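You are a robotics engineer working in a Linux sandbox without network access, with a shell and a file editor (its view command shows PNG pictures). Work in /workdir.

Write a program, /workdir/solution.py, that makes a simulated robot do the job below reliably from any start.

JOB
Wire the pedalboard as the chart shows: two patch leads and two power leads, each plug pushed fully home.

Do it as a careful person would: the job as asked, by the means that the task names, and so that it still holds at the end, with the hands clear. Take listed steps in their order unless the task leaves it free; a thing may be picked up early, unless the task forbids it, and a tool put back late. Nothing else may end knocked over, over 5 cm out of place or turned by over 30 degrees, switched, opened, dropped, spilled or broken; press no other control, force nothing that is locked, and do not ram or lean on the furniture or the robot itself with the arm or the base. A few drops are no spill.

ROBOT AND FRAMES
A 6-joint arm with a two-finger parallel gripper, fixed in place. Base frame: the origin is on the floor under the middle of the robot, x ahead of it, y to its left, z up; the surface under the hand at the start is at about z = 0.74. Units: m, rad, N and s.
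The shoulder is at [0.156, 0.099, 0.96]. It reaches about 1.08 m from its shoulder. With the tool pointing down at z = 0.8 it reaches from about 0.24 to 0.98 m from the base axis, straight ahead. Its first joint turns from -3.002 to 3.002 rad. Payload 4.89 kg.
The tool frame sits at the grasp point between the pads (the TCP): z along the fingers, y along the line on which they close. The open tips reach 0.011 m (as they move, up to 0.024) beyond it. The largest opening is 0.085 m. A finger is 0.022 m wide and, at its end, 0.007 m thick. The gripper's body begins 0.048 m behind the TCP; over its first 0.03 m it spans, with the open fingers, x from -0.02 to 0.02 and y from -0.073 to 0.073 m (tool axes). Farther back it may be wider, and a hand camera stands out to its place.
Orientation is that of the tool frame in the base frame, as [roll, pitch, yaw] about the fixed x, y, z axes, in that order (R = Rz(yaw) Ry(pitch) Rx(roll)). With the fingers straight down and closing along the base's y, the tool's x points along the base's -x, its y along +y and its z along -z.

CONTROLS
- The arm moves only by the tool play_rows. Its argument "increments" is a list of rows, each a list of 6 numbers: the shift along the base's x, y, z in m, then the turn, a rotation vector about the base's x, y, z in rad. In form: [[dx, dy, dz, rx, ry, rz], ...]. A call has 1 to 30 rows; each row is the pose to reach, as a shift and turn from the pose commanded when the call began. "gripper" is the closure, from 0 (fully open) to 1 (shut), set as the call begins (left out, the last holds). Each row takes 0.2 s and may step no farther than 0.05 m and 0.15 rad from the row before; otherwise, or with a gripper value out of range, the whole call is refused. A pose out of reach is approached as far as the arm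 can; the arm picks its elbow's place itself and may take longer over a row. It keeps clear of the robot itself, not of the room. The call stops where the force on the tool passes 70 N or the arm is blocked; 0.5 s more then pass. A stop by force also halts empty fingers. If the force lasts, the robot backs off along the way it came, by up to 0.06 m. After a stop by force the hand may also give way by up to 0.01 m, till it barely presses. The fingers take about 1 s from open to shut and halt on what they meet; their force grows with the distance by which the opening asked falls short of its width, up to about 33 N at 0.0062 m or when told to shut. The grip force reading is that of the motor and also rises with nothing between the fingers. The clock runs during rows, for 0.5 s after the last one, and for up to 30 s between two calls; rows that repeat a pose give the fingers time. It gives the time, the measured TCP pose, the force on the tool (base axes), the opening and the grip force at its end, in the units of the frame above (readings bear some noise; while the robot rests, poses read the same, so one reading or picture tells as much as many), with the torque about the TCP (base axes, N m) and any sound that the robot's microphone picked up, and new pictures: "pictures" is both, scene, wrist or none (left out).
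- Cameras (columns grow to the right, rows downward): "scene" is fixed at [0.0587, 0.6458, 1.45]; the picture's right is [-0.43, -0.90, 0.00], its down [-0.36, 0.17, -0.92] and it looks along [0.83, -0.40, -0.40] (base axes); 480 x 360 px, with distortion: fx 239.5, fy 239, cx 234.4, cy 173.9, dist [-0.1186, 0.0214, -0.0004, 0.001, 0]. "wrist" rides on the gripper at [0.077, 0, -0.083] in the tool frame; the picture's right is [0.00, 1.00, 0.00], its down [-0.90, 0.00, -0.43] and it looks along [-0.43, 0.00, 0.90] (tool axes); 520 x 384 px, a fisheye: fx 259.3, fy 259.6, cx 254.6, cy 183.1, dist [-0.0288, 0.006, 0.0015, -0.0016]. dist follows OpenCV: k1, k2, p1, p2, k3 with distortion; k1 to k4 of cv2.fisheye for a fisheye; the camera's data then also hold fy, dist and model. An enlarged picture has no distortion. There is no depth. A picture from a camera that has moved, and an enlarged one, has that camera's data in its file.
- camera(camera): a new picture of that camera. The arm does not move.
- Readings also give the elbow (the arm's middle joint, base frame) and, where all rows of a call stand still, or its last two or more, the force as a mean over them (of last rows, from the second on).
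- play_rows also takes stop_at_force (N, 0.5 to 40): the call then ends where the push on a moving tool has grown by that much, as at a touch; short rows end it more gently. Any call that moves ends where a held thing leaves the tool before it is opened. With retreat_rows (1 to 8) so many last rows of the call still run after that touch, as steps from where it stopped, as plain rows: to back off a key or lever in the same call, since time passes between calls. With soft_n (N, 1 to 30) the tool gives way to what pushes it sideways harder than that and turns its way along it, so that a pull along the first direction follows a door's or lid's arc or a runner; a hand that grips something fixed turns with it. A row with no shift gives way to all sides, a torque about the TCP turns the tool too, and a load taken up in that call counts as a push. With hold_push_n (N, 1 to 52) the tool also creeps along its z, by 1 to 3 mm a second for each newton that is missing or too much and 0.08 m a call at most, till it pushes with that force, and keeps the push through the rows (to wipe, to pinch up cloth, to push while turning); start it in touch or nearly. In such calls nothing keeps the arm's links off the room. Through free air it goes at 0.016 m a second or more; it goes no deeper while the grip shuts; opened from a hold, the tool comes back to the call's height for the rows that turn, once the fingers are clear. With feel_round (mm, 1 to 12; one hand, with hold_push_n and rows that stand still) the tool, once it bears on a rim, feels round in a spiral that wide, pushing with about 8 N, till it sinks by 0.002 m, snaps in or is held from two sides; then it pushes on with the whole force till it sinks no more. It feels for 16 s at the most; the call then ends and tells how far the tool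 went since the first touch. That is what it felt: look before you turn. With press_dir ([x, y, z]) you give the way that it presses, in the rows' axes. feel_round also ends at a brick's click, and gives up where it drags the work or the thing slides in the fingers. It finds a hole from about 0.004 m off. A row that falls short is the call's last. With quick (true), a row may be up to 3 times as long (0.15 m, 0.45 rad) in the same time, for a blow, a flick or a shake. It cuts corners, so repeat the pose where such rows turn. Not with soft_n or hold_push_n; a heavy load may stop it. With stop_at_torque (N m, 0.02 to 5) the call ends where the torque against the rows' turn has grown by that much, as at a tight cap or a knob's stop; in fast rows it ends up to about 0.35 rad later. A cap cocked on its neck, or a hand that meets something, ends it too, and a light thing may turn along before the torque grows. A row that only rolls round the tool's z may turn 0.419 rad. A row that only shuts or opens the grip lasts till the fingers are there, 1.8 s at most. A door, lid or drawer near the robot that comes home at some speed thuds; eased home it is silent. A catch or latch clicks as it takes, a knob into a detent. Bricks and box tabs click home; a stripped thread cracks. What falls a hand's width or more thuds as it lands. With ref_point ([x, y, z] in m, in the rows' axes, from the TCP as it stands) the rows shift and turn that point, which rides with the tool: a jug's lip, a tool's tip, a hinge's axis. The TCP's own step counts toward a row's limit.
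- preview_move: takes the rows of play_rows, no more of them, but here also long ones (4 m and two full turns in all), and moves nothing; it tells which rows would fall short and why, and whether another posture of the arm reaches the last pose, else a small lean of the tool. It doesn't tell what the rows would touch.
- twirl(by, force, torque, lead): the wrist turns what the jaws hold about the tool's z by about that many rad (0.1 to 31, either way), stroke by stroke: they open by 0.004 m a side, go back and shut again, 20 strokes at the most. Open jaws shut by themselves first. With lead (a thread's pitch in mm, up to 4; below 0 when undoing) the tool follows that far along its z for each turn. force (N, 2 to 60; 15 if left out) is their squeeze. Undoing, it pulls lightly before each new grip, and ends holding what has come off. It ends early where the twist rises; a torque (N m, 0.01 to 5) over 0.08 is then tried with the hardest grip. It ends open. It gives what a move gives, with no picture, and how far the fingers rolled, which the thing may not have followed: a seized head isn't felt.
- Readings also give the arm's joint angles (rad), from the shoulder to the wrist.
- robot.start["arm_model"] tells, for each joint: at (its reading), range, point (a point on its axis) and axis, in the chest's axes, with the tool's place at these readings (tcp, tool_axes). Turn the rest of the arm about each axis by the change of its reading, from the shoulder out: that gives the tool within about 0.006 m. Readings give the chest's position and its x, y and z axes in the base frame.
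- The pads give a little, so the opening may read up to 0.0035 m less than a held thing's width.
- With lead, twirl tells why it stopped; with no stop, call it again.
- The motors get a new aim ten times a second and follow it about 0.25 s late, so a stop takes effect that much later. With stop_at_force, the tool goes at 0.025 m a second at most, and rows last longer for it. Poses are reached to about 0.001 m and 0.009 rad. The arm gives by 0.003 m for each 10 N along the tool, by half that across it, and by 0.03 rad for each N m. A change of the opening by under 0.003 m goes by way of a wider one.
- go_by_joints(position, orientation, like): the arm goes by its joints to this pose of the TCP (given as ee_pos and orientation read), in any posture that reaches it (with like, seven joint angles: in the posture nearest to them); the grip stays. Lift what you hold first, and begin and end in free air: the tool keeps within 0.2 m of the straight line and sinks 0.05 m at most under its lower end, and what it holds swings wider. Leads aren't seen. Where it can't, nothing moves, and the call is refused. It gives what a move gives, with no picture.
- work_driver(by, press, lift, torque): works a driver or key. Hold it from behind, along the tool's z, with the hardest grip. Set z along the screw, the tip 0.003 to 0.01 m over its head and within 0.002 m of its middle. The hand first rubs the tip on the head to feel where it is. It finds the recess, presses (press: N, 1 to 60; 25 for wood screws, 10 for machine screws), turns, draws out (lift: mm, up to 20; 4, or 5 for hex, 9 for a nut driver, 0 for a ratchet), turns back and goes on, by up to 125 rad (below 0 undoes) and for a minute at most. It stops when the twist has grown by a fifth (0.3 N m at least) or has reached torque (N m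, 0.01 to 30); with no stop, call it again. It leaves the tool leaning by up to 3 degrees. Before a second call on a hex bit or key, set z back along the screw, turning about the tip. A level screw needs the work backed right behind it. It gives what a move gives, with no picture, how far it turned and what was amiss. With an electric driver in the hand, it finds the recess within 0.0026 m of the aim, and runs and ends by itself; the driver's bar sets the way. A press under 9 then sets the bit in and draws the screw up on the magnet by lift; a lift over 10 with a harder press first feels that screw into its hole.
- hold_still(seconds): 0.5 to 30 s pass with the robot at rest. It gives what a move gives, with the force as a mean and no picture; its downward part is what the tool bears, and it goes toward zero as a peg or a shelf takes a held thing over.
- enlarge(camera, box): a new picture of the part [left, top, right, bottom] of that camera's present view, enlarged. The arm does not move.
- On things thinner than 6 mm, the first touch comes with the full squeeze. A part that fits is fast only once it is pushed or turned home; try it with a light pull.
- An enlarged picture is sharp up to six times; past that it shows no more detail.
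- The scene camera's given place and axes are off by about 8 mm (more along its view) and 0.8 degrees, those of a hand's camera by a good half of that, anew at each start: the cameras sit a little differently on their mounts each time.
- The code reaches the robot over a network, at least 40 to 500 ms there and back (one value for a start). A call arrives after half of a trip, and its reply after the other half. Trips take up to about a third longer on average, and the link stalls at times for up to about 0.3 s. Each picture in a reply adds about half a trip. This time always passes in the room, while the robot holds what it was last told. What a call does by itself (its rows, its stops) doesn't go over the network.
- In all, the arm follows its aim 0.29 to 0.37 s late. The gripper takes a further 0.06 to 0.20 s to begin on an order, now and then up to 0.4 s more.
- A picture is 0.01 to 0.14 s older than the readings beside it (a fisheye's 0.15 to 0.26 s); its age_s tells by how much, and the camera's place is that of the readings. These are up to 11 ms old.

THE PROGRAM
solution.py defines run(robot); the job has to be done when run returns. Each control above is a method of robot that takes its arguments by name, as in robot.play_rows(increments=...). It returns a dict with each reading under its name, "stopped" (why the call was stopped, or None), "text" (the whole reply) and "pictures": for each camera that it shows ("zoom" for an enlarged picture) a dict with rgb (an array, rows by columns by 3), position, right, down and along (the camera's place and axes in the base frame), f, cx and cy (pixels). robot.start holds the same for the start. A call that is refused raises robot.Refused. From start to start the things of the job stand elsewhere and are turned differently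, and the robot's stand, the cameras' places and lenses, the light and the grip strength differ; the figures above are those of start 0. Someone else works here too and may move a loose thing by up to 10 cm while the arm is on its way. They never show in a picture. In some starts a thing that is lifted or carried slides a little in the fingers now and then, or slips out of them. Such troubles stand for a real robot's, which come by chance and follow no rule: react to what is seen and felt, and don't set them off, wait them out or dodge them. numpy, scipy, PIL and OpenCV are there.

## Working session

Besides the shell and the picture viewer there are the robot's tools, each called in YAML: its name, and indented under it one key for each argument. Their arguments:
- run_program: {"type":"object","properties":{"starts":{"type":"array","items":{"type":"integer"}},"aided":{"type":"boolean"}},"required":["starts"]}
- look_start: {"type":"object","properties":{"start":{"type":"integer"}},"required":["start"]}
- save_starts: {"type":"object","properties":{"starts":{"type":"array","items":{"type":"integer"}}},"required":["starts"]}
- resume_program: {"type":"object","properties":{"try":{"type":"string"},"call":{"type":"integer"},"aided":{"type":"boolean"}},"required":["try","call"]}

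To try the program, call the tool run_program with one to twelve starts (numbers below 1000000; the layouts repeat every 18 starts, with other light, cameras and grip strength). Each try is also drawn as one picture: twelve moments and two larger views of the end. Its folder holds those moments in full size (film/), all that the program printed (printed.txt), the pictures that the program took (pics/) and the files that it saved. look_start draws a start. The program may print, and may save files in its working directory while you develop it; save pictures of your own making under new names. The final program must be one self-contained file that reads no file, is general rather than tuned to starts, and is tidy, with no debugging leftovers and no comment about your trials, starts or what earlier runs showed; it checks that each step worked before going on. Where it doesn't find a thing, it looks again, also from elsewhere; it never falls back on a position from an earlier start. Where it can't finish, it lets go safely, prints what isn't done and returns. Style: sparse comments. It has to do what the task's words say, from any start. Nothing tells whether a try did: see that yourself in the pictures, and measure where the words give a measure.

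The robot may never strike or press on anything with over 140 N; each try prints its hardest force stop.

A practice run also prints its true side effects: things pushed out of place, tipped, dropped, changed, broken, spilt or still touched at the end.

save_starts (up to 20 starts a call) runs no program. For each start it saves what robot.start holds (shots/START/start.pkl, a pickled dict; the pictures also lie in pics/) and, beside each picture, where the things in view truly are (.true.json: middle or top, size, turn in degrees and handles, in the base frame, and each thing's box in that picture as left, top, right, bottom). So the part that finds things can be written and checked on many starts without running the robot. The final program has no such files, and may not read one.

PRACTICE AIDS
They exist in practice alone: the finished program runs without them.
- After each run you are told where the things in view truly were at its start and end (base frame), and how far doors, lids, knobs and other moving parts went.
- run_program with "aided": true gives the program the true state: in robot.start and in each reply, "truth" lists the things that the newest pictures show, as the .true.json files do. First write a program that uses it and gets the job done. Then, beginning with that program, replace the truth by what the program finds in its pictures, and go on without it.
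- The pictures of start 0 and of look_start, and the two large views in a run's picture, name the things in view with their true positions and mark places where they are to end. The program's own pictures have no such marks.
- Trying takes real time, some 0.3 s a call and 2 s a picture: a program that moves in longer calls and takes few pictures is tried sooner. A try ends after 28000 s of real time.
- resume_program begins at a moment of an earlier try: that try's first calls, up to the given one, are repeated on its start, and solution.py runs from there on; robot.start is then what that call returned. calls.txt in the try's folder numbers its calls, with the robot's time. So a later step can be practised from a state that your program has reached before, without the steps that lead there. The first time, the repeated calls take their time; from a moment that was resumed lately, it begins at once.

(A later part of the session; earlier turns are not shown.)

```bash
cd /workdir; cat src/40_sight.py src/50_clutter.py
```

```text
# Colours as multiples of the wooden table's red, green and blue.
TINTS = {'yellow': (1.07, 1.0, 0.32), 'orange': (1.08, 0.63, 0.29), 'white': (1.08, 1.22, 1.5),
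         'purple': (0.56, 0.42, 1.05), 'red': (0.9, 0.22, 0.28)}


def tint(colours):
    colours = np.asarray(colours, np.float32)
    return colours / colours.sum(axis=-1, keepdims=True) - np.float32(1 / 3)


def against_wood(rgb):
    """The picture divided by the colour that the table has near each pixel."""
    rgb = cv2.GaussianBlur(rgb.astype(np.float32), (0, 0), 1.0) + 4
    r, g, b = rgb.transpose(2, 0, 1)
    woody = (r > 1.03 * g) & (r < 1.6 * g) & (b > 0.5 * g) & (b < 0.88 * g) & (g > 0.55 * np.percentile(g, 90))
    burnt = r > 252
    rgb /= np.median(rgb[woody] if woody.any() else rgb[g > 0], axis=0)
    r[burnt] = np.maximum(r, g - 0.5 * np.maximum(b - g, 0))[burnt]
    plain = ((np.linalg.norm(tint(rgb), axis=2) < 0.035) & (rgb.mean(axis=2) > 0.45)).astype(np.float32)
    spread = lambda image: cv2.blur(cv2.blur(image, (41, 41)), (41, 41)) + 0.005
    return rgb * spread(plain)[..., None] / spread(rgb * plain[..., None])


class Sight:
    """A view sorted by colour: each pixel's share of bare wood, of each lead's colour and of black."""

    def __init__(self, view):
        self.view = view
        rgb = against_wood(view.rgb)
        hue, light = tint(rgb), rgb.mean(axis=2)
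        known = tint(list(TINTS.values()))
        sizes = np.linalg.norm(known, axis=1)
        along = hue @ (known / sizes[:, None]).T
        size = np.linalg.norm(hue, axis=2)
        nearest = np.where(along.max(axis=2) > 0.85 * size, along.argmax(axis=2), -1)
        self.share = {name: np.clip(along[..., i] / sizes[i], 0, 1) * (nearest == i)
                      for i, name in enumerate(TINTS) if name in LEADS}
        self.share['white'] *= np.clip((light - 0.6) / 0.3, 0, 1) * (size < 0.17)
        self.share['black'] = np.clip((0.8 - light) / 0.35, 0, 1) * (size < 0.15)
        self.share['wood'] = np.clip(np.minimum(1.5 - size / 0.06, 1 - sum(self.share.values())), 0, 1)

    def read(self, name, points):
        return self.view.sample(points, self.share[name])


def likeness(sight, colour, middles, turn):
    """How much the picture looks like a plug at each of the middles: up to about 1.8."""
    k = LEADS[colour][0]
    body, pin = np.linspace(k.pin + 2.5 * MM, k.rear - 3.5 * MM, 6), np.linspace(2 * MM, k.pin - 3 * MM, 4)
    boot = k.rear + np.array([3, 5, 7]) * MM
    probes = [(body, [-0.65 * k.half, 0, 0.65 * k.half], 1.0, {colour: 1, 'wood': -1, 'black': -1}),
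              (body, [-k.half - 3 * MM, k.half + 3 * MM], 0.8, {colour: -1, 'black': -0.4}),
              (boot, [0], 0.4, {colour: -1, 'wood': -1, 'black': 1}),
              (pin, [0], 0.3, {'wood': -1, 'black': 0.5}),
              (np.r_[pin, boot], [-k.half, k.half], 0.3, {colour: -1}),
              (k.length + np.array([3, 6, 9]) * MM, [0], 0.3, {colour: 1, 'wood': -1}),
              (np.array([-7, -4]) * MM, [0], 0.2, {colour: -1})]
    score = 0.0
    for backs, sides, weight, wanted in probes:
        points = middles[:, None] + turn.apply([[k.middle - b, s, 0] for b in backs for s in sides])
        score += weight * sum(sign * sight.read(name, points).mean(axis=1) for name, sign in wanted.items())
    return score


def spot_plugs(sight, colour, table):
    """Plugs of that colour that seem to lie in view, the clearest first."""
    rows, columns = np.nonzero(cv2.blur(sight.share[colour], (11, 11))[::3, ::3] > 0.4)
    middles = sight.view.on_level(np.c_[columns, rows] * 3, table + LEADS[colour][0].half)
    middles = middles[::1 + len(middles) // 8000]
    if not len(middles):
        return []
    yaws = np.linspace(-np.pi, np.pi, 36, endpoint=False)
    scores = np.array([likeness(sight, colour, middles, Rot.from_euler('z', yaw)) for yaw in yaws])
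    plugs = []
    while scores.max() > 0.6:
        turn, i = np.unravel_index(scores.argmax(), scores.shape)
        plugs.append(Plug.level(colour, middles[i], yaws[turn]))
        plugs[-1].score = scores.max()
        scores[:, np.linalg.norm(middles - middles[i], axis=1) < 0.012] = 0
    return plugs


def depth_in(view, corners, pixels):
    """How far, in m, the pixels lie inside the outline of a convex solid."""
    outline = view.project(corners)
    outline = outline[cv2.convexHull(outline.astype(np.float32), returnPoints=False)[:, 0]]
    edges = np.roll(outline, -1, axis=0) - outline
    inward = np.c_[-edges[:, 1], edges[:, 0]] / (np.linalg.norm(edges, axis=1)[:, None] + 1e-9)
    depth = (pixels @ inward.T - (outline * inward).sum(axis=1)).min(axis=1)
    return depth * np.linalg.norm(corners.mean(axis=0) - view.place) / view.f[0]


def fit_plug(plug, sights, spread):
    """Fit the body's outline to the pictures. `spread` tells how well the pose is known, as in `nudged`."""
    parts = plug.kind.parts
    # Only the upper faces of a white body are sure to show; the others may pass for its shadow.
    lit = parts['body'][parts['body'][:, 2] > (0 if plug.colour == 'white' else -1)]

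    def misses(x, patches, softness):
        trial, out = plug.nudged(x[:5] * spread), [x]
        for view, pixels, seen in patches:
            least, most, boot = (depth_in(view, trial.place(part), pixels) for part in (lit, parts['body'], parts['boot']))
            bounds = np.array([least, most])
            if (view.place - trial.at(plug.kind.rear)) @ trial.axis < 0:
                bounds = np.minimum(bounds, -boot)
            out.append(seen - np.clip(seen, *(0.5 + 0.5 * np.tanh((bounds + x[5] * MM) / softness))))
        return np.concatenate(out)

    x, spread = np.zeros(6), np.array(spread)
    for reach in (6 * MM, 3 * MM, 2 * MM):
        guess, patches = plug.nudged(x[:5] * spread), []
        body, pin = guess.place(parts['body']), guess.place(parts['pin'])
        for sight in sights:
            view = sight.view
            step = max(1, round(0.16 * reach * view.f[0] / np.linalg.norm(guess.middle - view.place)))
            others = cv2.dilate(sum(sight.share[c] for c in LEADS if c != plug.colour), np.ones((5, 5)))
            pixels = np.argwhere(others.T[::step, ::step] < 0.4) * step
            depth = depth_in(view, body, pixels)
            pixels, depth = pixels[np.abs(depth) < reach], depth[np.abs(depth) < reach]
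            pixels = pixels[(depth > 0) | (depth_in(view, pin, pixels) < -0.5 * MM)]
            patches.append((view, pixels, np.clip(2 * sight.share[plug.colour].T[tuple(pixels.T)] - 0.4, 0, 1)))
        x = least_squares(misses, x, args=(patches, 0.2 * reach), max_nfev=12, xtol=1e-3, ftol=1e-4).x
    return plug.nudged(x[:5] * spread)


def mean_likeness(sights, plug):
    return np.mean([likeness(sight, plug.colour, plug.middle[None], plug.turn) for sight in sights])


def measure_plug(guess, sights, table):
    """The pose of the plug near the guess, from views of it from several sides; None if it is not there."""
    rest, best = table + guess.kind.half, (-np.inf, None)
    for sight in sights:
        near = [p for p in spot_plugs(sight, guess.colour, table) if np.linalg.norm(p.middle - guess.middle) < 0.035]
        for plug in near[:2] or [guess]:
            middles = sight.view.on_level(sight.view.project(plug.middle)[None], rest + np.arange(0, 0.045, 0.004)[:, None])
            scores = sum(likeness(other, guess.colour, middles, plug.turn) for other in sights)
            if scores.max() > best[0]:
                best = scores.max(), Plug(guess.colour, middles[scores.argmax()], plug.turn)
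    plug = fit_plug(best[1], sights, [4 * MM, 4 * MM, 4 * MM, 0.2, 0.2])
    if plug.middle[2] < rest + (3.5 if plug.colour == 'white' else 2) * MM and abs(plug.pitch) < 5 * DEG:
        plug = fit_plug(Plug.level(plug.colour, [*plug.middle[:2], rest], plug.yaw), sights, [2 * MM, 2 * MM, 0, 0.1, 0])
    return plug if mean_likeness(sights, plug) > 0.55 else None


def edge_shifts(view, plug):
    """How far toward the tip the body's front and the boot's two ends show from where they should be."""
    own = np.array(TINTS[plug.colour]) * (1.25, 1.0, 0.72)
    own /= np.linalg.norm(own)
    steps, turn, shifts = np.linspace(-7, 7, 141) * MM, np.linspace(-0.5, 0.5, 7), []
    for back, radius, sign in plug.kind.edges:
        arc = plug.turn.apply(radius * np.c_[0 * turn, np.sin(turn), np.cos(turn)])
        strip = view.sample(plug.at(back - steps)[:, None] + arc)
        alike = strip @ own - 1.5 * np.linalg.norm(np.cross(strip, own), axis=2)
        slope = ndimage.gaussian_filter1d(np.sqrt(np.maximum(alike, 0) + 10).mean(axis=1), 4, order=1)
        shifts.append(steps[np.argmax(sign * slope * np.exp(-(steps / 0.008) ** 2))])
    return np.array(shifts)


def slippage(view, plug):
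    """How the held plug has slid along itself and tipped in the fingers, as for `nudged`."""
    shifts, (backs, radii, _) = edge_shifts(view, plug), plug.kind.edges.T
    rays = plug.turn.inv().apply(plug.at(backs) - view.place)
    pitch, slide = np.polyfit((backs - plug.kind.middle) * rays[:, 0] / rays[:, 2] - radii, shifts, 1)
    if 2.5 * DEG < abs(pitch) < 9 * DEG and abs(shifts[1] - shifts[2]) < 1.8 * MM:
        return [slide, 0, 0, 0, -pitch]
    return [np.median(shifts), 0, 0, 0, 0]


def is_draped(view, plug):
    """Whether another lead's cable lies over the held plug's front."""
    backs, sides = np.arange(0, plug.kind.pin + 0.008, 0.5 * MM), np.linspace(-2.5, 2.5, 5) * MM
    strip = view.sample(plug.at(backs)[:, None] + sides[:, None] * plug.side + plug.kind.pin_r * UP) + 4
    hue, own = tint(strip / np.array([1.25, 1.0, 0.72])), tint(TINTS[plug.colour])
    for colour in LEADS:
        if colour not in (plug.colour, 'white'):
            apart = np.linalg.norm(hue - tint(TINTS[colour]), axis=2)
            if ((apart < 0.07) & (apart < 0.5 * np.linalg.norm(hue - own, axis=2))).all(axis=1).sum() >= 5:
                return True
    return False


FINGER_HALF, FINGER_THICK, FINGER_REACH = 11 * MM, 7 * MM, 23.7 * MM
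# The hand's outline in mm: height over the fingertips, half its depth, and its width beyond a pad.
HAND = np.array([(0, 11, 7), (8, 11, 13), (20, 13, 17), (30, 16, 29), (37, 18, 31), (46, 20, 38),
                 (55, 20, 44), (65, 20, 50), (75, 22, 56), (90, 40, 63)]) * MM


def hand_points(opening):
    """Points on the hand and under its camera, in the tool's frame."""
    points = [[x * depth, y * (opening / 2 + beyond), FINGER_REACH - height]
              for height, depth, beyond in HAND for x in (-1, 0, 1) for y in np.linspace(-1, 1, 7)]
    return np.array(points + [[x, y, -0.06] for x in (0.055, 0.08, 0.105) for y in (-0.025, 0, 0.025)])


def roof(board, seated, points):
    """The height that the pedals and the seated plugs reach at each point, with room to spare."""
    left, inward = (points - board.middle) @ board.left, (points - board.middle) @ board.inward
    height = np.where((np.abs(left) < 0.244) & (inward > -0.005), np.where(inward > 0.012, 0.087, 0.071), -1.0)
    for (pedal, label), colour in seated.items():
        kind = LEADS[colour][0]
        under = (np.abs(left - PEDALS[pedal][label] * MM) < kind.half + 0.003) & (inward > kind.pin - kind.length - 0.008)
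        height[under] = np.maximum(height[under], 0.051)
    return board.table + height


def intrusion(balls, middles, yaw, half_length, half_width):
    """For each middle: how many mm the worst of the balls reach into a rectangle there, or too near it."""
    if len(balls) < 3:
        return np.zeros(len(middles))
    offsets = balls[None, :, :2] - middles[:, None, :2]
    a = np.abs(offsets @ heading(yaw)[:2]) - half_length
    b = np.abs(offsets @ heading(yaw + np.pi / 2)[:2]) - half_width
    gap = np.hypot(np.maximum(a, 0), np.maximum(b, 0)) + np.minimum(np.maximum(a, b), 0)
    return np.clip(np.partition(balls[:, 3] - gap, -3, axis=1)[:, -3:] / MM + 2, 0, 8).mean(axis=1)


def covered(view, solids, balls):
    """A mask of the pixels that the convex solids and the balls account for."""
    mask = np.zeros(view.rgb.shape[:2], np.float32)
    for corners in solids:
        cv2.fillConvexPoly(mask, cv2.convexHull(np.rint(view.project(corners)).astype(np.int32)), 1)
    sizes = view.f[0] * balls[:, 3] / np.linalg.norm(balls[:, :3] - view.place, axis=1)
    for (u, v), size in zip(view.project(balls[:, :3]), sizes):
        cv2.circle(mask, (round(u), round(v)), round(size), 1, -1)
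    return cv2.dilate(mask, np.ones((3, 3)), iterations=3)


def find_balls(sights, board, plug):
    """Cables and other plugs round the plug, per colour, as rows of x, y, z, radius that the views agree on."""
    span, heights = np.arange(-0.11, 0.11, 1.3 * MM), np.arange(-SOCKET_HEIGHT + MM, 0.018, 1.5 * MM)
    left, inward = ((plug.middle - board.middle) @ way + span for way in (board.left, board.inward))
    grid = board.at(left[:, None, None, None], inward[:, None, None], heights[:, None])
    pixels = [sight.view.project(grid.reshape(-1, len(heights), 3)).astype(np.float32) for sight in sights]
    before = lambda gap: (np.abs(left) > 0.24 + gap)[:, None, None] | (inward < -gap)[:, None]

    def read(images):
        return np.array([cv2.remap(image, uv, None, cv2.INTER_LINEAR).reshape(grid.shape[:3])
                         for image, uv in zip(images, pixels)])

    def thickness(sight, name):
        share = sight.share[name] if name in LEADS else 1 - sight.share['wood'] - sum(sight.share[c] for c in LEADS)
        scale = np.linalg.norm(plug.middle - sight.view.place) / sight.view.f[0]
        depth = cv2.distanceTransform((share > 0.45).astype(np.uint8), cv2.DIST_L2, 3) * np.float32(scale)
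        return depth * (ndimage.maximum_filter(depth, 2 * int(0.012 / scale) + 1) < 0.011)

    def cores(radii, allowed, own, known, least):
        fresh = (radii > 0.1 * MM) & (read(covered(sight.view, own, known) for sight in sights) < 0.5)
        radius = np.where(radii > 0.1 * MM, radii, 1).min(axis=0) * (allowed & (fresh.sum(axis=0) >= 2))
        core = ((radius > least) & (radius >= 0.75 * ndimage.maximum_filter(radius, 5))
                & (radius >= ndimage.maximum_filter(radius, (1, 1, 7))))
        return np.r_[known, np.c_[grid[core], np.maximum(radius[core], 2 * MM)]]

    solid = before(0.006) & (read(cv2.erode(sight.share['wood'], np.ones((2, 2))) for sight in sights) < 0.6).all(axis=0)
    balls, none = {}, np.zeros((0, 4))
    for name in (*LEADS, 'rest'):
        radii = read(thickness(sight, name) for sight in sights)
        agreed = solid & (radii > 0.1 * MM).all(axis=0)
        own = [plug.place(part) for part in plug.kind.parts.values() if name in (plug.colour, 'white', 'rest')]
        if name in LEADS:
            # Two views will do for what all three have left unexplained, as one may have it hidden.
            balls[name] = cores(radii, solid & before(0.02), own, cores(radii, agreed, own, none, 0.8 * MM), 1.1 * MM)
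        else:
            balls[name] = cores(radii, agreed & (heights < 0.012 - SOCKET_HEIGHT), own, none, 1.8 * MM)
    return balls


def trace_cable(plug, balls):
    """Points along the plug's own cable, some 5 mm apart."""
    line, way, squash = [plug.at(plug.kind.length)], -plug.axis, np.array([1, 1, 0.4])
    while len(line) < 26:
        offsets = (balls[:, :3] - line[-1]) * squash
        distance, ahead = np.linalg.norm(offsets, axis=1), offsets @ way
        onward = np.nonzero((distance > 0.0045) & (distance < 0.022) & (ahead > 0.78 * distance))[0]
        if not len(onward):
            break
        nearest = onward[np.argmin(distance[onward] + 3 * np.linalg.norm(np.cross(offsets[onward], way), axis=1))]
        line.append(balls[np.linalg.norm(offsets - offsets[nearest], axis=1) < 0.0025, :3].mean(axis=0))
        way = (line[-1] - line[max(-3, -len(line))]) * squash
        way /= np.linalg.norm(way)
    return np.array(line)


class Grip:
    """A hold on a lead at `point`, `along` behind the plug's tip.

    The hand comes down at `entry` beside its place, so that it pushes hanging cables aside, and leaves
    that way. It then slides the plug by `slide` and `turn`. Only a `final` hold is fit for plugging in.
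    """

    def __init__(self, point, yaw, along, radius, bottom, cost, lean=0.0, final=False):
        self.point, self.yaw, self.along, self.radius = point, yaw, along, radius
        self.bottom, self.cost, self.lean, self.final = bottom, cost, lean, final
        self.opening = 2 * radius + 0.008
        self.shoulder = point[2] + max(radius, 0.004) + 0.002
        self.R = hand_turn(yaw, lean)
        below = point[2] - bottom - FINGER_HALF * np.sin(abs(lean))
        self.p = point + self.R.apply(UP) * (below / np.cos(lean) - FINGER_REACH)
        self.entry, self.slide, self.turn = np.zeros(3), np.zeros(3), 0.0

    @classmethod
    def for_plugging(cls, plug, back, lean, cost=0.0):
        point = plug.at(back)
        return cls(point, plug.yaw, back, plug.kind.half, point[2] - plug.kind.half + 0.8 * MM, cost, lean, True)


class Clutter:
    """What lies and hangs round a loose plug, and how best to get the plug out of it."""

    def __init__(self, plug, sights, board, seated):
        self.plug, self.sights, self.board, self.seated = plug, sights, board, seated
        kind, by_colour = plug.kind, find_balls(sights, board, plug)
        self.cable = trace_cable(plug, by_colour[plug.colour])
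        self.backs = kind.length + np.r_[0, np.cumsum(np.linalg.norm(np.diff(self.cable[:, :2], axis=0), axis=1))]
        self.balls = np.vstack(list(by_colour.values()))
        same = np.concatenate([[name in (plug.colour, 'rest', 'white')] * len(rows) for name, rows in by_colour.items()])
        # Balls that belong to this plug or its cable get their distance behind the tip.
        backs = np.r_[np.arange(0, kind.length, 2 * MM), np.arange(kind.length, self.backs[-1] + MM, 2 * MM)]
        line = np.where((backs <= kind.length)[:, None], plug.at(backs),
                        np.transpose([np.interp(backs, self.backs, c) for c in self.cable.T]))
        width = np.where((backs > kind.pin - 0.002) & (backs < kind.rear + 0.002), kind.half + 0.5 * MM, 3.7 * MM)
        gaps = np.linalg.norm((self.balls[:, None, :3] - line) * [1, 1, 0.3], axis=2) - width
        self.along = np.where((same > 0) & (gaps.min(axis=1) < 0), backs[gaps.argmin(axis=1)], np.inf)

    def in_the_way(self, grip, above=-np.inf, below=np.inf):
        z, radius = self.balls[:, 2], self.balls[:, 3]
        top = np.where((z < self.board.table + 0.0045) & (radius < 0.0035), self.board.table + 0.005, z + radius)
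        return self.balls[(np.abs(self.along - grip.along) > 0.075) & (top > above) & (z < below)]

    def bumps(self, grip, shifts, turn=0.0):
        """For each shift: whether the hand would meet a pedal or a seated plug."""
        points = grip.p + grip.R.apply(hand_points(grip.opening)) - grip.point
        points = Rot.from_euler('z', turn).apply(points) + (grip.point + shifts)[:, None]
        return (points[..., 2] < roof(self.board, self.seated, points)).any(axis=1)

    def grips(self):
        plug, kind, table = self.plug, self.plug.kind, self.board.table
        ahead = lambda yaw: self.board.yaw + wrap(2 * (yaw - self.board.yaw)) / 2

        def tow(point, yaw, along, radius, clear, cost):
            point = np.r_[point[:2], max(point[2], table + radius)]
            return Grip(point, ahead(yaw), along, radius, max(table + clear, point[2] - 0.006), cost)

        if abs(wrap(plug.yaw)) < 135 * DEG and -10 * DEG < plug.pitch < 10 * DEG:
            for i, back in enumerate(kind.holds):
                for lean, cost in ((12, 0), (20, 2)):
                    yield Grip.for_plugging(plug, back, lean * DEG + max(plug.pitch, 0), cost + 0.4 * i)
        for back, cost in ((kind.middle, 7.0), (kind.pin + 0.006, 8.0), (kind.rear - 0.006, 8.0)):
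            yield tow(plug.at(back), plug.yaw, back, kind.half, 0.8 * MM, cost)
            yield tow(plug.at(back), plug.yaw, back, kind.half, 5.4 * MM, cost + 1.5)
        if kind.pin > 0.025:
            yield tow(plug.at(0.015), plug.yaw, 0.015, kind.pin_r, 0.8 * MM, 10.0)
        for i in range(3, len(self.cable) - 2):
            way = self.cable[i - 2] - self.cable[i + 2]
            yield tow(self.cable[i], np.arctan2(way[1], way[0]), self.backs[i], kind.cable_r, 0.4 * MM, 10.0 + 0.25 * i)

    def plan_entry(self, grip):
        offsets = np.array([[a, b, 0] for a in range(-24, 25, 8) for b in range(-32, 33, 4)]) * MM
        offsets = Rot.from_euler('z', grip.yaw).apply(offsets)
        size = grip.yaw, FINGER_HALF, grip.opening / 2 + FINGER_THICK
        costs = (3 * intrusion(self.in_the_way(grip, above=grip.shoulder), grip.point + offsets, *size)
                 + 0.12 * np.linalg.norm(offsets, axis=1) / MM
                 + 100 * self.bumps(grip, offsets + (grip.shoulder - grip.bottom) * UP))
        grip.entry = offsets[costs.argmin()]
        low = self.in_the_way(grip, above=grip.bottom, below=grip.shoulder + 0.004)
        grip.cost += costs.min() + 3 * intrusion(low, grip.point[None], *size)[0]

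    def plan_slide(self, grip):
        plug, kind, board = self.plug, self.plug.kind, self.board
        ways = np.array([np.zeros(3)] + [r * heading(a) for r in np.arange(0.01, 0.085, 0.01)
                                         for a in plug.yaw + np.arange(16) * np.pi / 8])
        askew, turns, moves = wrap(board.yaw - plug.yaw), [0.0], grip.entry + ways
        if grip.along > kind.length:
            # A plug follows its cable only lengthwise.
            i = np.searchsorted(self.backs, grip.along)
            pull = (self.cable[i] - self.cable[i - 3]) / np.linalg.norm(self.cable[i] - self.cable[i - 3])
            drawn = moves @ pull
            useful = drawn > np.maximum(0.6 * np.linalg.norm(moves, axis=1), 0.015)
            ways, moves = ways[useful], -np.outer(drawn[useful], heading(plug.yaw))
        elif not grip.final and abs(askew) > 1:
            turns += [t for t in (askew / 2, np.clip(askew, -1.7, 1.7)) if abs(grip.yaw + t) < 135 * DEG]
        best = np.inf
        for turn in turns if len(ways) else []:
            costs = 0.05 * np.linalg.norm(ways, axis=1) / MM + 0.5 * abs(turn)
            for part in (0.25, 0.5, 0.75, 1):
                shifts = grip.entry + 0.006 * UP + part * ways
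                costs += 100 * self.bumps(grip, shifts, part * turn)
                costs += 0.4 * intrusion(self.in_the_way(grip, above=grip.bottom + 0.006), grip.point + shifts,
                                         grip.yaw + part * turn, FINGER_HALF, grip.radius + FINGER_THICK)
            if grip.final:
                costs += self.lifting_costs(grip, moves)
            else:
                # Let go of, a lead springs back part of the way.
                costs += sum(self.resting_costs(grip, part * moves, part * turn) for part in (0.6, 1)) / 2
            if costs.min() < best:
                best, grip.slide, grip.turn = costs.min(), ways[costs.argmin()], turn
        grip.cost += best

    def lifting_costs(self, grip, shifts):
        """Anything over the plug's pin would be carried along."""
        plug = self.plug
        over = self.in_the_way(grip, above=plug.middle[2] + 0.003)
        points = plug.at(np.linspace(0, plug.kind.length, 8)) + shifts[:, None]
        return (3 * intrusion(over, plug.at(grip.along / 2) + shifts, plug.yaw, grip.along / 2, plug.kind.half)
                + 100 * (roof(self.board, self.seated, points) > 0).any(axis=1))

    def resting_costs(self, grip, shifts, turn):
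        """A plug is best put down on bare wood, clear of everything and facing the board."""
        kind, board, swing = self.plug.kind, self.board, Rot.from_euler('z', turn)
        plug = Plug(self.plug.colour, grip.point + swing.apply(self.plug.middle - grip.point), swing * self.plug.turn)
        middles = plug.at(kind.rear / 2) + shifts
        away = (board.middle - middles) @ board.inward
        points = plug.at(np.linspace(0, kind.length, 6)) + shifts[:, None]
        bare = np.max([sight.read('wood', points) + sight.read(plug.colour, points) for sight in self.sights], axis=0)
        others = self.balls[np.isinf(self.along)]
        low, size = others[:, 2] < board.table + 0.018, (middles, plug.yaw, kind.rear / 2 + 0.003)
        following = Grip.for_plugging(plug, kind.holds[0], 12 * DEG)
        return (0.8 * intrusion(others[low], *size, kind.half + 0.014) + 0.3 * intrusion(others[~low], *size, kind.half + 0.008)
                + 8 * self.bumps(following, shifts) + 3 * (1 - bare.mean(axis=1)) + 150 * np.maximum(away - 0.2, 0)
                + 4 * max(abs(wrap(plug.yaw - board.yaw)) - 1.2, 0))

    def plan(self, doubt):
        """The best grip. `doubt` yields random extra costs, so that a plan that failed is not just repeated."""
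        grips = [g for g in self.grips() if in_reach(g.p, g.R) and not self.bumps(g, np.zeros((1, 3)))[0]]
        for grip in grips:
            self.plan_entry(grip)
            grip.cost += doubt()
        best = None
        for grip in sorted(grips, key=lambda g: g.cost):
            if best and best.cost < grip.cost:
                break
            self.plan_slide(grip)
            if not best or grip.cost < best.cost:
                best = grip
        return best if best and best.cost < 80 else None
```

```bash
cd /workdir; cat src/60_job.py
```

```text
class Job:
    def __init__(self, robot):
        self.arm = Arm(robot)
        self.board = None
        self.seated = {}
        self.short = {}
        self.lift_offs = {}
        self.phantoms = []
        self.random = np.random.default_rng(1)

    def travel(self, p, R, **options):
        """With an empty hand: up to a height that clears everything, over, and down."""
        arm, clear = self.arm, TABLE_Z + 0.125
        poses = [(np.r_[arm.aim_p[:2], clear], arm.aim_R)] if arm.aim_p[2] < clear - 0.005 else []
        if abs((R * arm.aim_R.inv()).as_rotvec()[2]) > 2.4:
            poses.append((np.r_[arm.aim_p[:2], max(clear, arm.aim_p[2])], hand_turn(0, 0.2)))
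        if p[2] < clear - 0.005:
            poses.append((np.r_[p[:2], clear], R))
        if not arm.move(*poses, (p, R), **options):
            raise Trouble('the arm was stopped on its way')

    def look_down(self, target, offset, radius):
        """A picture of the target from that offset (inward, left, up), with the fingers out of the way."""
        board = self.board
        place = target + np.dot(offset, [board.inward, board.left, UP])
        while True:
            ahead, aside = (target - place) @ board.inward, (target - place) @ board.left
            lean = max(0, np.arctan2(ahead, np.hypot(aside, offset[2])) - 8 * DEG)
            R = Rot.from_rotvec(np.arctan2(aside, offset[2]) * board.inward) * hand_turn(board.yaw, lean)
            p = place - R.apply(CAM_PLACE)
            if in_reach(p, R):
                break
            place[:2] *= 0.99
        self.travel(p, R, hold=3)
        return Sight(self.arm.zoom(target, radius))

    def spot(self):
        for x, y, yaw in ((0.68, 0, 0), (0.6, 0.15, 0.25), (0.6, -0.15, -0.25), (0.52, 0, 0)):
            self.travel(np.array([x, y, TABLE_Z + 0.32]), hand_turn(yaw, 28 * DEG), hold=2)
            board = spot_board(self.arm.look())
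            if board:
                return board
        raise Trouble('the pedalboard was not found')

    def survey(self):
        """Find the board, and from views of its sockets the camera's true place on the hand."""
        arm = self.arm
        for _ in range(3):
            board, sightings, miss = self.spot(), [], np.inf
            for pedal, yaw, lean, distance in (('chorus', 0, 30, 0.22), ('fuzz', -30, 35, 0.2), ('chorus', 35, 15, 0.19),
                                               ('supply', -35, 40, 0.28), ('delay', 30, 35, 0.2), ('delay', -10, 10, 0.27)):
                target = board.at(pedal_middle(pedal))
                self.travel(*arm.facing(target, board.yaw + yaw * DEG, lean * DEG, distance))
                arm.rest()
                view = arm.zoom(target, 0.06 if sightings else 0.075)
                pixels = board.rings(view, pedal, 0.012 if len(sightings) > 1 else 0.03)
                if pixels:
                    sightings.append((view.pic, pedal, pixels))
                    board, arm.mount, miss = fit_board(board, sightings, np.zeros(6), True)
            if len(sightings) >= 5 and miss < 0.3 * MM:
                self.board = board
                return
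            arm.mount = np.zeros(6)
        raise Trouble('the sockets could not be measured')

    def locate(self):
        """Measure the board's place again, since it is loose. The hand stays where it sees all sockets."""
        arm, board = self.arm, self.board
        for slack, lean in ((0.008, 29), (0.03, 29), (0.03, 22), (0.03, 36)):
            self.travel(*arm.facing(board.at(0, 0.05, 0.035), board.yaw, lean * DEG, 0.31))
            arm.rest()
            sightings = []
            for pedal in ('fuzz', 'delay', 'chorus', 'supply'):
                labels = [label for label in PEDALS[pedal] if (pedal, label) not in self.seated]
                if labels and len(sightings) < 2:
                    view = arm.zoom(board.at(pedal_middle(pedal)), 0.047 + slack)
                    pixels = board.rings(view, pedal, slack, labels)
                    sightings += [(view.pic, pedal, pixels)] if pixels else []
            if len(sightings) == 2:
                board, _, miss = fit_board(board, sightings, arm.mount, False)
                if miss < 0.7 * MM:
                    self.board = board
                    return
            board = self.spot()
        raise Trouble('the pedalboard was lost from sight')

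    def open_sockets(self, colour):
        return [socket for socket in LEADS[colour][1] if socket not in self.seated]

    def is_seated(self, plug, view):
        """Whether what was seen is merely a seated plug in the line of sight."""
        ray = (plug.middle - view.place) / np.linalg.norm(plug.middle - view.place)
        return any(np.linalg.norm(np.cross(Plug.seated(colour, self.board, socket).middle - view.place, ray)) < 0.011
                   for socket, colour in self.seated.items())

    def find(self, colour, near):
        """The lead's loose plugs, the clearest first."""
        board, wanted, found = self.board, len(self.open_sockets(colour)), []
        stations = sorted((0.24, 0, -0.24), key=lambda left: abs(left - near))
        stations = [(left, 0, 0.06) for left in stations] + [
            (left, side, 0.13) for side in (0.13, -0.13) for left in stations]
        for i, (left, side, back) in enumerate(stations):
            sight = self.look_down(board.at(left, -0.13, -0.036), (-back, side, 0.32), 0.165)
            for plug in spot_plugs(sight, colour, board.table):
                aside, inward = abs((plug.middle - board.middle) @ board.left), (plug.middle - board.middle) @ board.inward
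                plug.score -= 0.3 * (aside > 0.42) + 0.6 * (aside < 0.26 and inward > 0)
                if not self.is_seated(plug, sight.view) and all(np.linalg.norm(plug.middle - p) > 0.02 for p in self.phantoms):
                    found.append(plug)
            found.sort(key=lambda plug: -plug.score)
            found = [plug for j, plug in enumerate(found)
                     if all(np.linalg.norm(plug.middle - other.middle) > 0.6 * plug.kind.length for other in found[:j])]
            clear = [plug for plug in found if plug.score > 1.05]
            if len(clear) >= wanted or (clear and i >= 5):
                return clear[:wanted]
        return found[:1]

    def choose(self, colour, plugs, other):
        """The plug to take first and its socket, so that the lead neither crosses itself nor twists."""
        board, sockets = self.board, self.open_sockets(colour)
        if len(sockets) == 1:
            return plugs[0], sockets[0]
        beside = lambda point: (point - board.socket(*sockets[0]) / 2 - board.socket(*sockets[1]) / 2) @ board.left
        if len(plugs) == 1:
            return plugs[0], sockets[int(beside(plugs[0].middle) < 0)]
        plugs = sorted(plugs, key=lambda plug: -beside(plug.middle))
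        offset = beside((plugs[0].middle + plugs[1].middle) / 2)
        first = int((offset > 0) != (other and abs(offset) < beside(board.socket(*sockets[0]))))
        return plugs[first], sockets[first]

    def study(self, guess):
        offsets = [(-0.02, 0.11, 0.22), (-0.16, 0, 0.2), (-0.02, -0.11, 0.22)]
        if (self.arm.p - guess.middle) @ self.board.left < 0:
            offsets.reverse()
        sights = [self.look_down(guess.middle, offset, 0.115) for offset in offsets]
        plug = measure_plug(guess, sights, self.board.table)
        if plug is None:
            self.phantoms.append(guess.middle)
            raise Trouble(f'a {guess.colour} plug was not where it seemed to be')
        return Clutter(plug, sights, self.board, self.seated)

    def take(self, plug, grip):
        """Close the fingers on the lead, and return the plug's pose in the hand."""
        arm, level = self.arm, lambda z: (z - grip.bottom) * UP
        self.travel(grip.p + grip.entry + level(self.board.table + 0.055), grip.R, hold=3, gripper=closure(grip.opening))
        if grip.along < plug.kind.length:
            sight = Sight(arm.zoom(plug.middle, 0.045))
            seen = fit_plug(plug, [sight], [1.5 * MM, 1.5 * MM, 0, 0.03, 0])
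            if np.linalg.norm(seen.middle - plug.middle) > 0.004 or mean_likeness([sight], seen) < 0.2:
                raise Trouble(f'the {plug.colour} plug has moved')
            grip.p, plug = grip.p + seen.middle - plug.middle, seen
        path = [(grip.p + grip.entry + level(grip.shoulder), grip.R), (grip.p + level(grip.shoulder), grip.R)]
        if arm.move(*path, step=0.005, stop_at_force=7, hold=1):
            arm.move((grip.p, grip.R), step=0.003, stop_at_force=4, hold=1, free=False)
        if arm.p[2] - grip.p[2] > 2.5 * MM or np.linalg.norm(arm.p - grip.p) > 0.004:
            raise Trouble(f'something was in the way of the {plug.colour} plug')
        arm.grip(0)
        if not (-2 if grip.final else -3) * MM < arm.width - 2 * grip.radius < 2.2 * MM:
            arm.grip(grip.opening)
            raise Trouble(f'the {plug.colour} plug was not caught cleanly')
        return Plug(plug.colour, plug.seen_from(arm.p, arm.R).middle * [1, 0, 1],
                    grip.R.inv() * Rot.from_euler('ZY', [grip.yaw, -plug.pitch]))

    def slide(self, grip):
        """Slide the held lead out from under whatever is over it."""
        swing, start = Rot.from_euler('z', grip.turn), grip.p + 0.006 * UP
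        end = grip.point + swing.apply(start - grip.point) + grip.entry + grip.slide
        return self.arm.move((start, grip.R), (start + grip.entry, grip.R), (end, swing * grip.R), step=0.005, stop_at_force=5)

    def put_down(self, opening):
        arm = self.arm
        lowest = self.board.table + 1.2 * MM + np.max(-arm.aim_R.apply(hand_points(0)[:21])[:, 2])
        arm.move((np.r_[arm.aim_p[:2], lowest], arm.aim_R), step=0.004, stop_at_force=3, free=False)
        arm.grip(opening)

    def carry(self, p, R):
        """Take the held plug out from the board, over the other leads and to that pose."""
        arm, board = self.arm, self.board
        high = board.table + 0.082

        def outside(point):
            return np.r_[(point - max(0, (point - board.middle) @ board.inward + 0.065) * board.inward)[:2], high]

        return arm.move((np.r_[arm.aim_p[:2], high], arm.aim_R), (outside(arm.aim_p), arm.aim_R),
                        (outside(p), R), (p, R), step=0.04, stop_at_force=5)

    def put_back(self, held, socket):
        """Lay a plug that would not go in down where it was lifted."""
        if self.arm.width > held.kind.half:
            self.carry(*self.lift_offs[socket])
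            self.put_down(2 * held.kind.half + 0.008)

    def line_up(self, held, socket):
        """Bring the plug before its socket and look at both. Returns the socket's place and the plug's hold."""
        arm, board, kind = self.arm, self.board, held.kind
        R, mouth = Rot.from_euler('z', board.yaw) * held.turn.inv(), board.socket(*socket)
        if not self.carry(mouth - 0.013 * board.inward - R.apply(held.at(0)), R) or arm.width < kind.half:
            raise Trouble(f'the {held.colour} plug was held back or slipped out')
        arm.move((arm.aim_p, R), hold=3)
        plug = held.carried(arm.p, arm.R)
        view = arm.zoom(plug.at(kind.length / 2 - 0.006), kind.length / 2 + 0.01)
        ring, quality = board.ring(view, mouth, socket[1], 0.005)
        if quality < 0.55:
            raise Trouble(f'the socket {socket} was not seen before the plug')
        if is_draped(view, plug):
            raise Trouble(f'a cable lay over the {held.colour} plug')
        mouth += (ring - mouth) * (1 if np.linalg.norm(ring - mouth) > 2 * MM else 0.5)
        return mouth, held.nudged(slippage(view, plug))

    def push(self, held, mouth, most):
        """Push in small steps till the force reaches `most`. Returns how deep the plug's tip is."""
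        arm, inward, pin = self.arm, self.board.inward, held.kind.pin
        depth = lambda: (held.carried(arm.p, arm.R).at(0) - mouth) @ inward
        R = Rot.from_euler('z', self.board.yaw) * held.turn.inv()
        start = mouth - R.apply(held.at(0))
        goals = np.r_[-0.003, 0.0025, np.arange(0.006, pin - 0.003, 0.007), pin + np.arange(0, 0.0085, 0.0012)]
        for goal in goals[goals > depth() + 0.5 * MM]:
            arm.move((start + goal * inward, R), step=0.004, hold=2, free=False)
            force = -arm.force @ inward
            if force > (most if depth() > 0.004 else 10) or depth() > pin + 0.004:
                break
            aside = arm.force + force * inward
            if np.linalg.norm(aside) > 2:
                start += np.clip(0.15 * MM * aside, -MM, MM)
        return depth()

    def press(self, held, socket, mouth, most, least):
        """Push the held plug in and let go, which also frees one that binds. Short of `least`, draw it out."""
        arm, inward = self.arm, self.board.inward
        depth = self.push(held, mouth, most)
        if depth < least:
            arm.shift(-(depth + 0.016) * inward, step=0.003, free=False)
            raise Trouble(f'the {held.colour} plug would not go into {socket}')
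        arm.shift(-0.0015 * inward, free=False)
        arm.grip(2 * held.kind.half + 0.006)
        self.seated[socket] = held.colour
        arm.shift(0.03 * UP, step=0.01)

    def plug_in(self, held, socket):
        self.lift_offs[socket] = self.arm.aim_p, self.arm.aim_R
        try:
            mouth, held = self.line_up(held, socket)
            self.press(held, socket, mouth, held.kind.force, 0.55 * held.kind.pin)
        except Trouble:
            self.put_back(held, socket)
            raise

    def gap(self, socket):
        """How far a plug stands out from its home, as seen after `locate`; None if it is not in the socket."""
        plug = Plug.seated(self.seated[socket], self.board, socket)
        view = self.arm.zoom(plug.middle, 0.045)
        sight, outs = Sight(view), np.arange(0, plug.kind.pin + MM, MM)
        scores = likeness(sight, plug.colour, plug.middle - outs[:, None] * plug.axis, plug.turn)
        if scores.max() < 0.2:
            return None
        out = outs[scores.argmax()] if scores.max() > scores[0] + 0.25 else 0.0
        return out - np.median(edge_shifts(view, plug.nudged([-out, 0, 0, 0, 0])))

    def press_again(self, socket, gap, last):
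        """Take hold of a plug that stands out and push it on. The `last` time it is drawn out instead."""
        arm, colour = self.arm, self.seated[socket]
        plug = Plug.seated(colour, self.board, socket).nudged([-gap, 0, 0, 0, 0])
        kind, grip = plug.kind, Grip.for_plugging(plug, plug.kind.holds[0], 12 * DEG)
        self.travel(grip.p + 0.025 * UP, grip.R, hold=2, gripper=closure(2 * kind.half + 0.006))
        if not arm.move((grip.p, grip.R), step=0.004, stop_at_force=5, hold=1):
            return
        arm.grip(0)
        held = plug.seen_from(arm.p, arm.R)
        del self.seated[socket]
        try:
            self.press(held, socket, self.board.socket(*socket), kind.force + 5, np.inf if last else kind.pin - 0.002)
        except Trouble:
            self.put_back(held, socket)
            raise

    def make_sure(self, socket):
        """Look whether the plug is home, and push it again if not."""
        for pushes in range(3):
            gap = self.gap(socket)
            if gap is None:
                raise Trouble(f'the {self.seated.pop(socket)} plug is not in {socket}')
            self.short[socket] = gap > 0.6 * MM
            if not self.short[socket]:
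                return
            self.press_again(socket, gap, last=pushes == 2)
            self.locate()

    def attempt(self, colour, failures):
        """One step on: either a plug goes into its socket or it is moved to where it can be taken."""
        sockets = self.open_sockets(colour)
        plugs = self.find(colour, np.mean([PEDALS[pedal][label] for pedal, label in LEADS[colour][1]]) * MM)
        if not plugs:
            self.phantoms = []
            raise Trouble(f'no loose {colour} plug was found')
        guess, socket = self.choose(colour, plugs, failures % 4 > 1)
        clutter = self.study(guess)
        grip = clutter.plan(lambda: self.random.uniform(0, 1.5 * failures))
        if grip is None:
            raise Trouble(f'the {colour} plug cannot be reached')
        held = self.take(clutter.plug, grip)
        if not self.slide(grip) or not grip.final:
            self.put_down(grip.opening)
            return
        self.plug_in(held, socket)
        self.locate()
        self.make_sure(socket)

    def recover(self, trouble):
        print('Trying again:', trouble)
        if self.arm.closure > 0.95:
            self.arm.grip(self.arm.width + 0.008)
        self.locate()

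    def wire(self, colour):
        failures = 0
        while self.open_sockets(colour) and failures < 9:
            before = len(self.seated)
            try:
                self.attempt(colour, failures)
            except Trouble as trouble:
                self.recover(trouble)
            failures = 0 if len(self.seated) > before else failures + 1

    def inspect(self):
        self.locate()
        for socket in list(self.seated):
            try:
                self.make_sure(socket)
            except Trouble as trouble:
                self.recover(trouble)

    def missing(self):
        return [f'{colour} into {" ".join(socket)}' for colour, (_, sockets) in LEADS.items() for socket in sockets
                if socket not in self.seated or self.short.get(socket, True)]

    def leave(self):
        arm = self.arm
        if arm.closure > 0.95:
            self.put_down(arm.width + 0.008)
        self.travel(np.array([0.6, 0.0, TABLE_Z + 0.3]), hand_turn(0, 20 * DEG))


def run(robot):
    job = Job(robot)
    try:
        job.survey()
        for _ in range(3):
            for colour in LEADS:
                job.wire(colour)
            job.inspect()
            if not job.missing():
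                break
    except (Trouble, robot.Refused) as trouble:
        print('Giving up:', trouble)
    try:
        job.leave()
    except (Trouble, robot.Refused) as trouble:
        print('The hand may not be clear:', trouble)
    print('Not done: ' + ', '.join(job.missing()) if job.missing() else 'All eight plugs are home.')
```

```bash
cd /workdir; cat src/dev.py src/dev_wrap.py; cat tr.sh br.sh sv.py; ls keep runs
```

```text
import pickle, time
class Spy:
    def __init__(s, robot):
        s._r = robot; s.start = robot.start; s.Refused = robot.Refused; s.log = []; s.tag = ''; s.n = 0
        s.truth = robot.start.get('truth'); s.txt = open('trace.txt', 'w'); s.extra = []; s.npic = 0
    def __getattr__(s, name):
        f = getattr(s._r, name)
        def call(**kw):
            r = f(**kw); s.n += 1
            if r.get('t', 0) > 1100: raise TimeoutError
            if r.get('truth'): s.truth = r['truth']
            e = {k: v for k, v in r.items() if k not in ('pictures', 'text')}
            e['pictures'] = {c: {k: v for k, v in p.items() if k != 'rgb'} for c, p in r.get('pictures', {}).items()}
            s.npic += len(e['pictures'])
            e.update(call=name, n=s.n, tag=s.tag, kw=kw, where=[f.function for f in __import__('inspect').stack(0)[1:6]]); s.log.append(e)
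            o = {k: v for k, v in kw.items() if k != 'increments'}
            if 'ee_pos' in r:
                snd = [l for l in r['text'].split('\n') if any(w in l for w in ('sound', 'click', 'thud', 'heard'))]
                s.say(f"  #{s.n} {name[:4]}{len(kw.get('increments', []))} {e['where'][1:3]} {o or ''} t{r['t']} p{r['ee_pos']} F{r.get('mean force', r['force'])} w{r['grip_width']} {r['stopped'] or ''} {snd or ''}")
            else: s.say(f"  #{s.n} {name} pic{s.npic - 1} {e['where'][1:3]}")
            return r
        return call
    def say(s, *a):
        print(*a, file=s.txt, flush=True)
    def save(s): pickle.dump(dict(log=s.log, extra=s.extra), open('log.pkl', 'wb'))

_run = run
def _hook(cls, name, after=None, tag=True):
    f = getattr(cls, name)
    def g(self, *a, **k):
        old = SPY.tag
        if tag: SPY.tag = name
        try: r = f(self, *a, **k)
        except Trouble as t:
            if not getattr(t, 'said', 0): SPY.say('!! TROUBLE', name, t, f'#{SPY.n}'); t.said = 1
            raise
        finally: SPY.tag = old
        if after: after(self, r, *a, **k)
        return r
    setattr(cls, name, g)
mm = lambda v: np.round(np.asarray(v, float) * 1e3, 1).tolist()
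dg = lambda v: round(float(np.degrees(v)), 1)
def _pl(p, b): return f"{p.colour}(l{(p.middle - b.middle) @ b.left * 1e3:.0f} d{(b.middle - p.middle) @ b.inward * 1e3:.0f} z{(p.middle[2] - b.table) * 1e3:.1f} yaw{dg(p.yaw - b.yaw):.0f} pit{dg(p.pitch):.0f} s{getattr(p, 'score', 0):.1f})"
def _tr(p):
    T = [t for t in SPY.truth or [] if t['name'].startswith(p.colour) and 'plug' in t['name']]
    if not T: return ''
    c = p.at(p.kind.length / 2); t = min(T, key=lambda t: np.linalg.norm(c - t['centre']))
    return f"err{mm(p.turn.inv().apply(c - t['centre']))} {dg(wrap(p.yaw - np.radians(t['yaw'] + 90)))} tilt{t['tilt']}"
def _survey(j, r):
    SPY.extra.append(('mount', j.arm.mount, j.board.middle, j.board.yaw)); SPY.say('BOARD', j.board.middle.round(4), dg(j.board.yaw), mm(j.arm.mount)); SPY.b0 = j.board
def _study(j, c, g):
    SPY.extra.append(('study', SPY.npic - 3, g.colour, g.middle, g.yaw, j.board.middle, j.board.yaw, dict(j.seated), j.arm.mount))
    SPY.say('STUDY', f'pic{SPY.npic - 3}', _pl(c.plug, j.board), _tr(c.plug), 'like', round(mean_likeness(c.sights, c.plug), 2), 'trace', len(c.cable), 'balls', len(c.balls))
def _plan(c, g, d):
    if g:
        loc = lambda v: np.round(Rot.from_euler('z', -g.yaw).apply(v)[:2] * 1e3).tolist()
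        SPY.say('PLAN', 'FINAL' if g.final else 'TOW', f'along{g.along * 1e3:.0f} lean{dg(g.lean):.0f} bottom{(g.bottom - c.board.table) * 1e3:.1f} entry{loc(g.entry)} slide{loc(g.slide)} turn{dg(g.turn):.0f} cost{g.cost:.1f}')
        SPY.brief.append(c.plug.colour[0] + ('' if g.final else 'T') + ('e' if g.entry.any() else '') + ('s' if g.final and g.slide.any() else ''))
def _push(j, d, held, mouth, most):
    L = []
    for e in SPY.log[::-1]:
        if e['tag'] != 'push': break
        q = held.carried(np.array(e['ee_pos']), Rot.from_euler('xyz', e['orientation'])).at(0) - mouth; F = np.array(e.get('mean force', e['force']))
        L.append(f"{q @ j.board.inward * 1e3:.1f}:{-F @ j.board.inward:.1f}")
        if len(L) == 1: side = round(F @ j.board.left, 1), round(F[2], 1)
    SPY.say('PUSH', *L[::-1], 'side', *side)
def _line(j, r, held, socket):
    SPY.extra.append(('pre', SPY.npic - 1, held.colour, held.middle, held.turn.as_quat(), j.arm.p, j.arm.R.as_quat()))
    SPY.say('LINEUP', f'pic{SPY.npic - 1}', socket, 'ring', mm(r[0] - j.board.socket(*socket)), 'slip', mm((r[1].middle - held.middle) @ held.axis), dg((held.turn.inv() * r[1].turn).as_rotvec()[1] * -1), _tr(held.carried(j.arm.p, j.arm.R)), 'w', j.arm.width)
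_hook(Job, 'survey', _survey); _hook(Job, 'study', _study); _hook(Clutter, 'plan', _plan); _hook(Job, 'push', _push); _hook(Job, 'line_up', _line)
_hook(Job, 'find', lambda j, r, *a: SPY.say('FIND', f'pic{SPY.npic - 1}', *[_pl(p, j.board) for p in r]))
_hook(Job, 'locate', lambda j, r: SPY.say('locate', mm(j.board.middle - SPY.b0.middle), dg(j.board.yaw - SPY.b0.yaw)))
_hook(Job, 'gap', lambda j, r, s: SPY.say('GAP', f'pic{SPY.npic - 1}', s, r if r is None else mm(r)))
_hook(Job, 'take', lambda j, r, *a: SPY.say('TAKE', j.arm.width))
_hook(Job, 'slide', lambda j, r, *a: r or SPY.say('!! slide stopped'))
for _n in ('attempt', 'put_back', 'put_down', 'press', 'make_sure', 'leave', 'carry'): _hook(Job, _n)
def run(robot):
    global SPY
    SPY = Spy(robot); SPY.brief = []
    try: _run(SPY)
    except TimeoutError: print('CAP')
    finally: SPY.save(); print(*SPY.brief)
#!/bin/bash
for r in "$@"; do echo "== $r"; grep -v '^  #' $r/trace.txt | cut -c1-200; done
#!/bin/bash
# brief trace
for r in "$@"; do echo "== $r"; grep -v '^  #' $r/trace.txt | grep -vE '^(locate|FIND|TAKE|BOARD)' | python3 -c "
import sys,re
out=''
for l in sys.stdin:
    l=l.strip(); w=l.split()
    if w[0]=='STUDY': out+='\n'+re.sub(r' s0.0| trace.*| pit-?0|pic|, ',' ',l[6:]).replace('  ',' ')
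    elif w[0]=='PLAN': out+=' |'+re.sub(r'entry\[-?0.0, -?0.0\]|slide\[-?0.0, -?0.0\]|turn0|lean12|bottom0.8|\.0','',l[5:]).replace('  ',' ').replace('  ',' ')
    elif w[0]=='LINEUP': out+='\n   '+w[1]+' '+l[l.index('slip'):].replace(', ',' ')
    elif w[0]=='PUSH': out+=' P '+' '.join(w[-6:-3])
    elif w[0]=='GAP': out+=' g'+w[-1]
    else: out+=' '+l[:80]
print(out[1:])"; done
from tl import *
import time
ims=[]
for a in sys.argv[1:]:
    r,L=a.split(':'); d=load('keep/'+r)
    for i in map(int,L.split(',')):
        g,S,B,se=study(d,i); t=time.time(); p=measure_plug(g,S,B.table); t1=time.time(); cl=Clutter(p,S,B,se); t2=time.time(); gr=cl.plan(lambda:0)
        im=draw(cl,gr); cv2.putText(im,str(i),(3,34),0,.5,(0,0,0),1); ims.append(im); print(i,gr.final,round(gr.along*1e3),np.round(Rot.from_euler('z',-gr.yaw).apply(gr.slide)*1e3)[:2],round(gr.cost,1))
print(round(t1-t,1),round(t2-t1,1),round(time.time()-t2,1))
mos(ims,'v/a.png',4)
keep:
009_start0
009_start13
009_start15
009_start16
009_start5
009_start7
010_start13
010_start7
011_start0
011_start16
011_start2
011_start5
012_start1
012_start3
012_start4
012_start6
012_start8
012_start9
013_start10
013_start11
013_start12
013_start13
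013_start14
013_start15
013_start17
013_start2
013_start21
013_start7

runs:
002_start10
003_start10
004_start10
005_start10
006_start3
006_start7
007_start0
007_start1
007_start2
007_start4
007_start5
007_start6
007_start8
007_start9
008_start2
009_start0
009_start13
009_start15
009_start16
009_start5
009_start7
010_start13
010_start7
011_start0
011_start16
011_start2
011_start5
012_start1
012_start3
012_start4
012_start6
012_start8
012_start9
013_start10
013_start11
013_start12
013_start13
013_start14
013_start15
013_start17
013_start2
013_start21
013_start7
```

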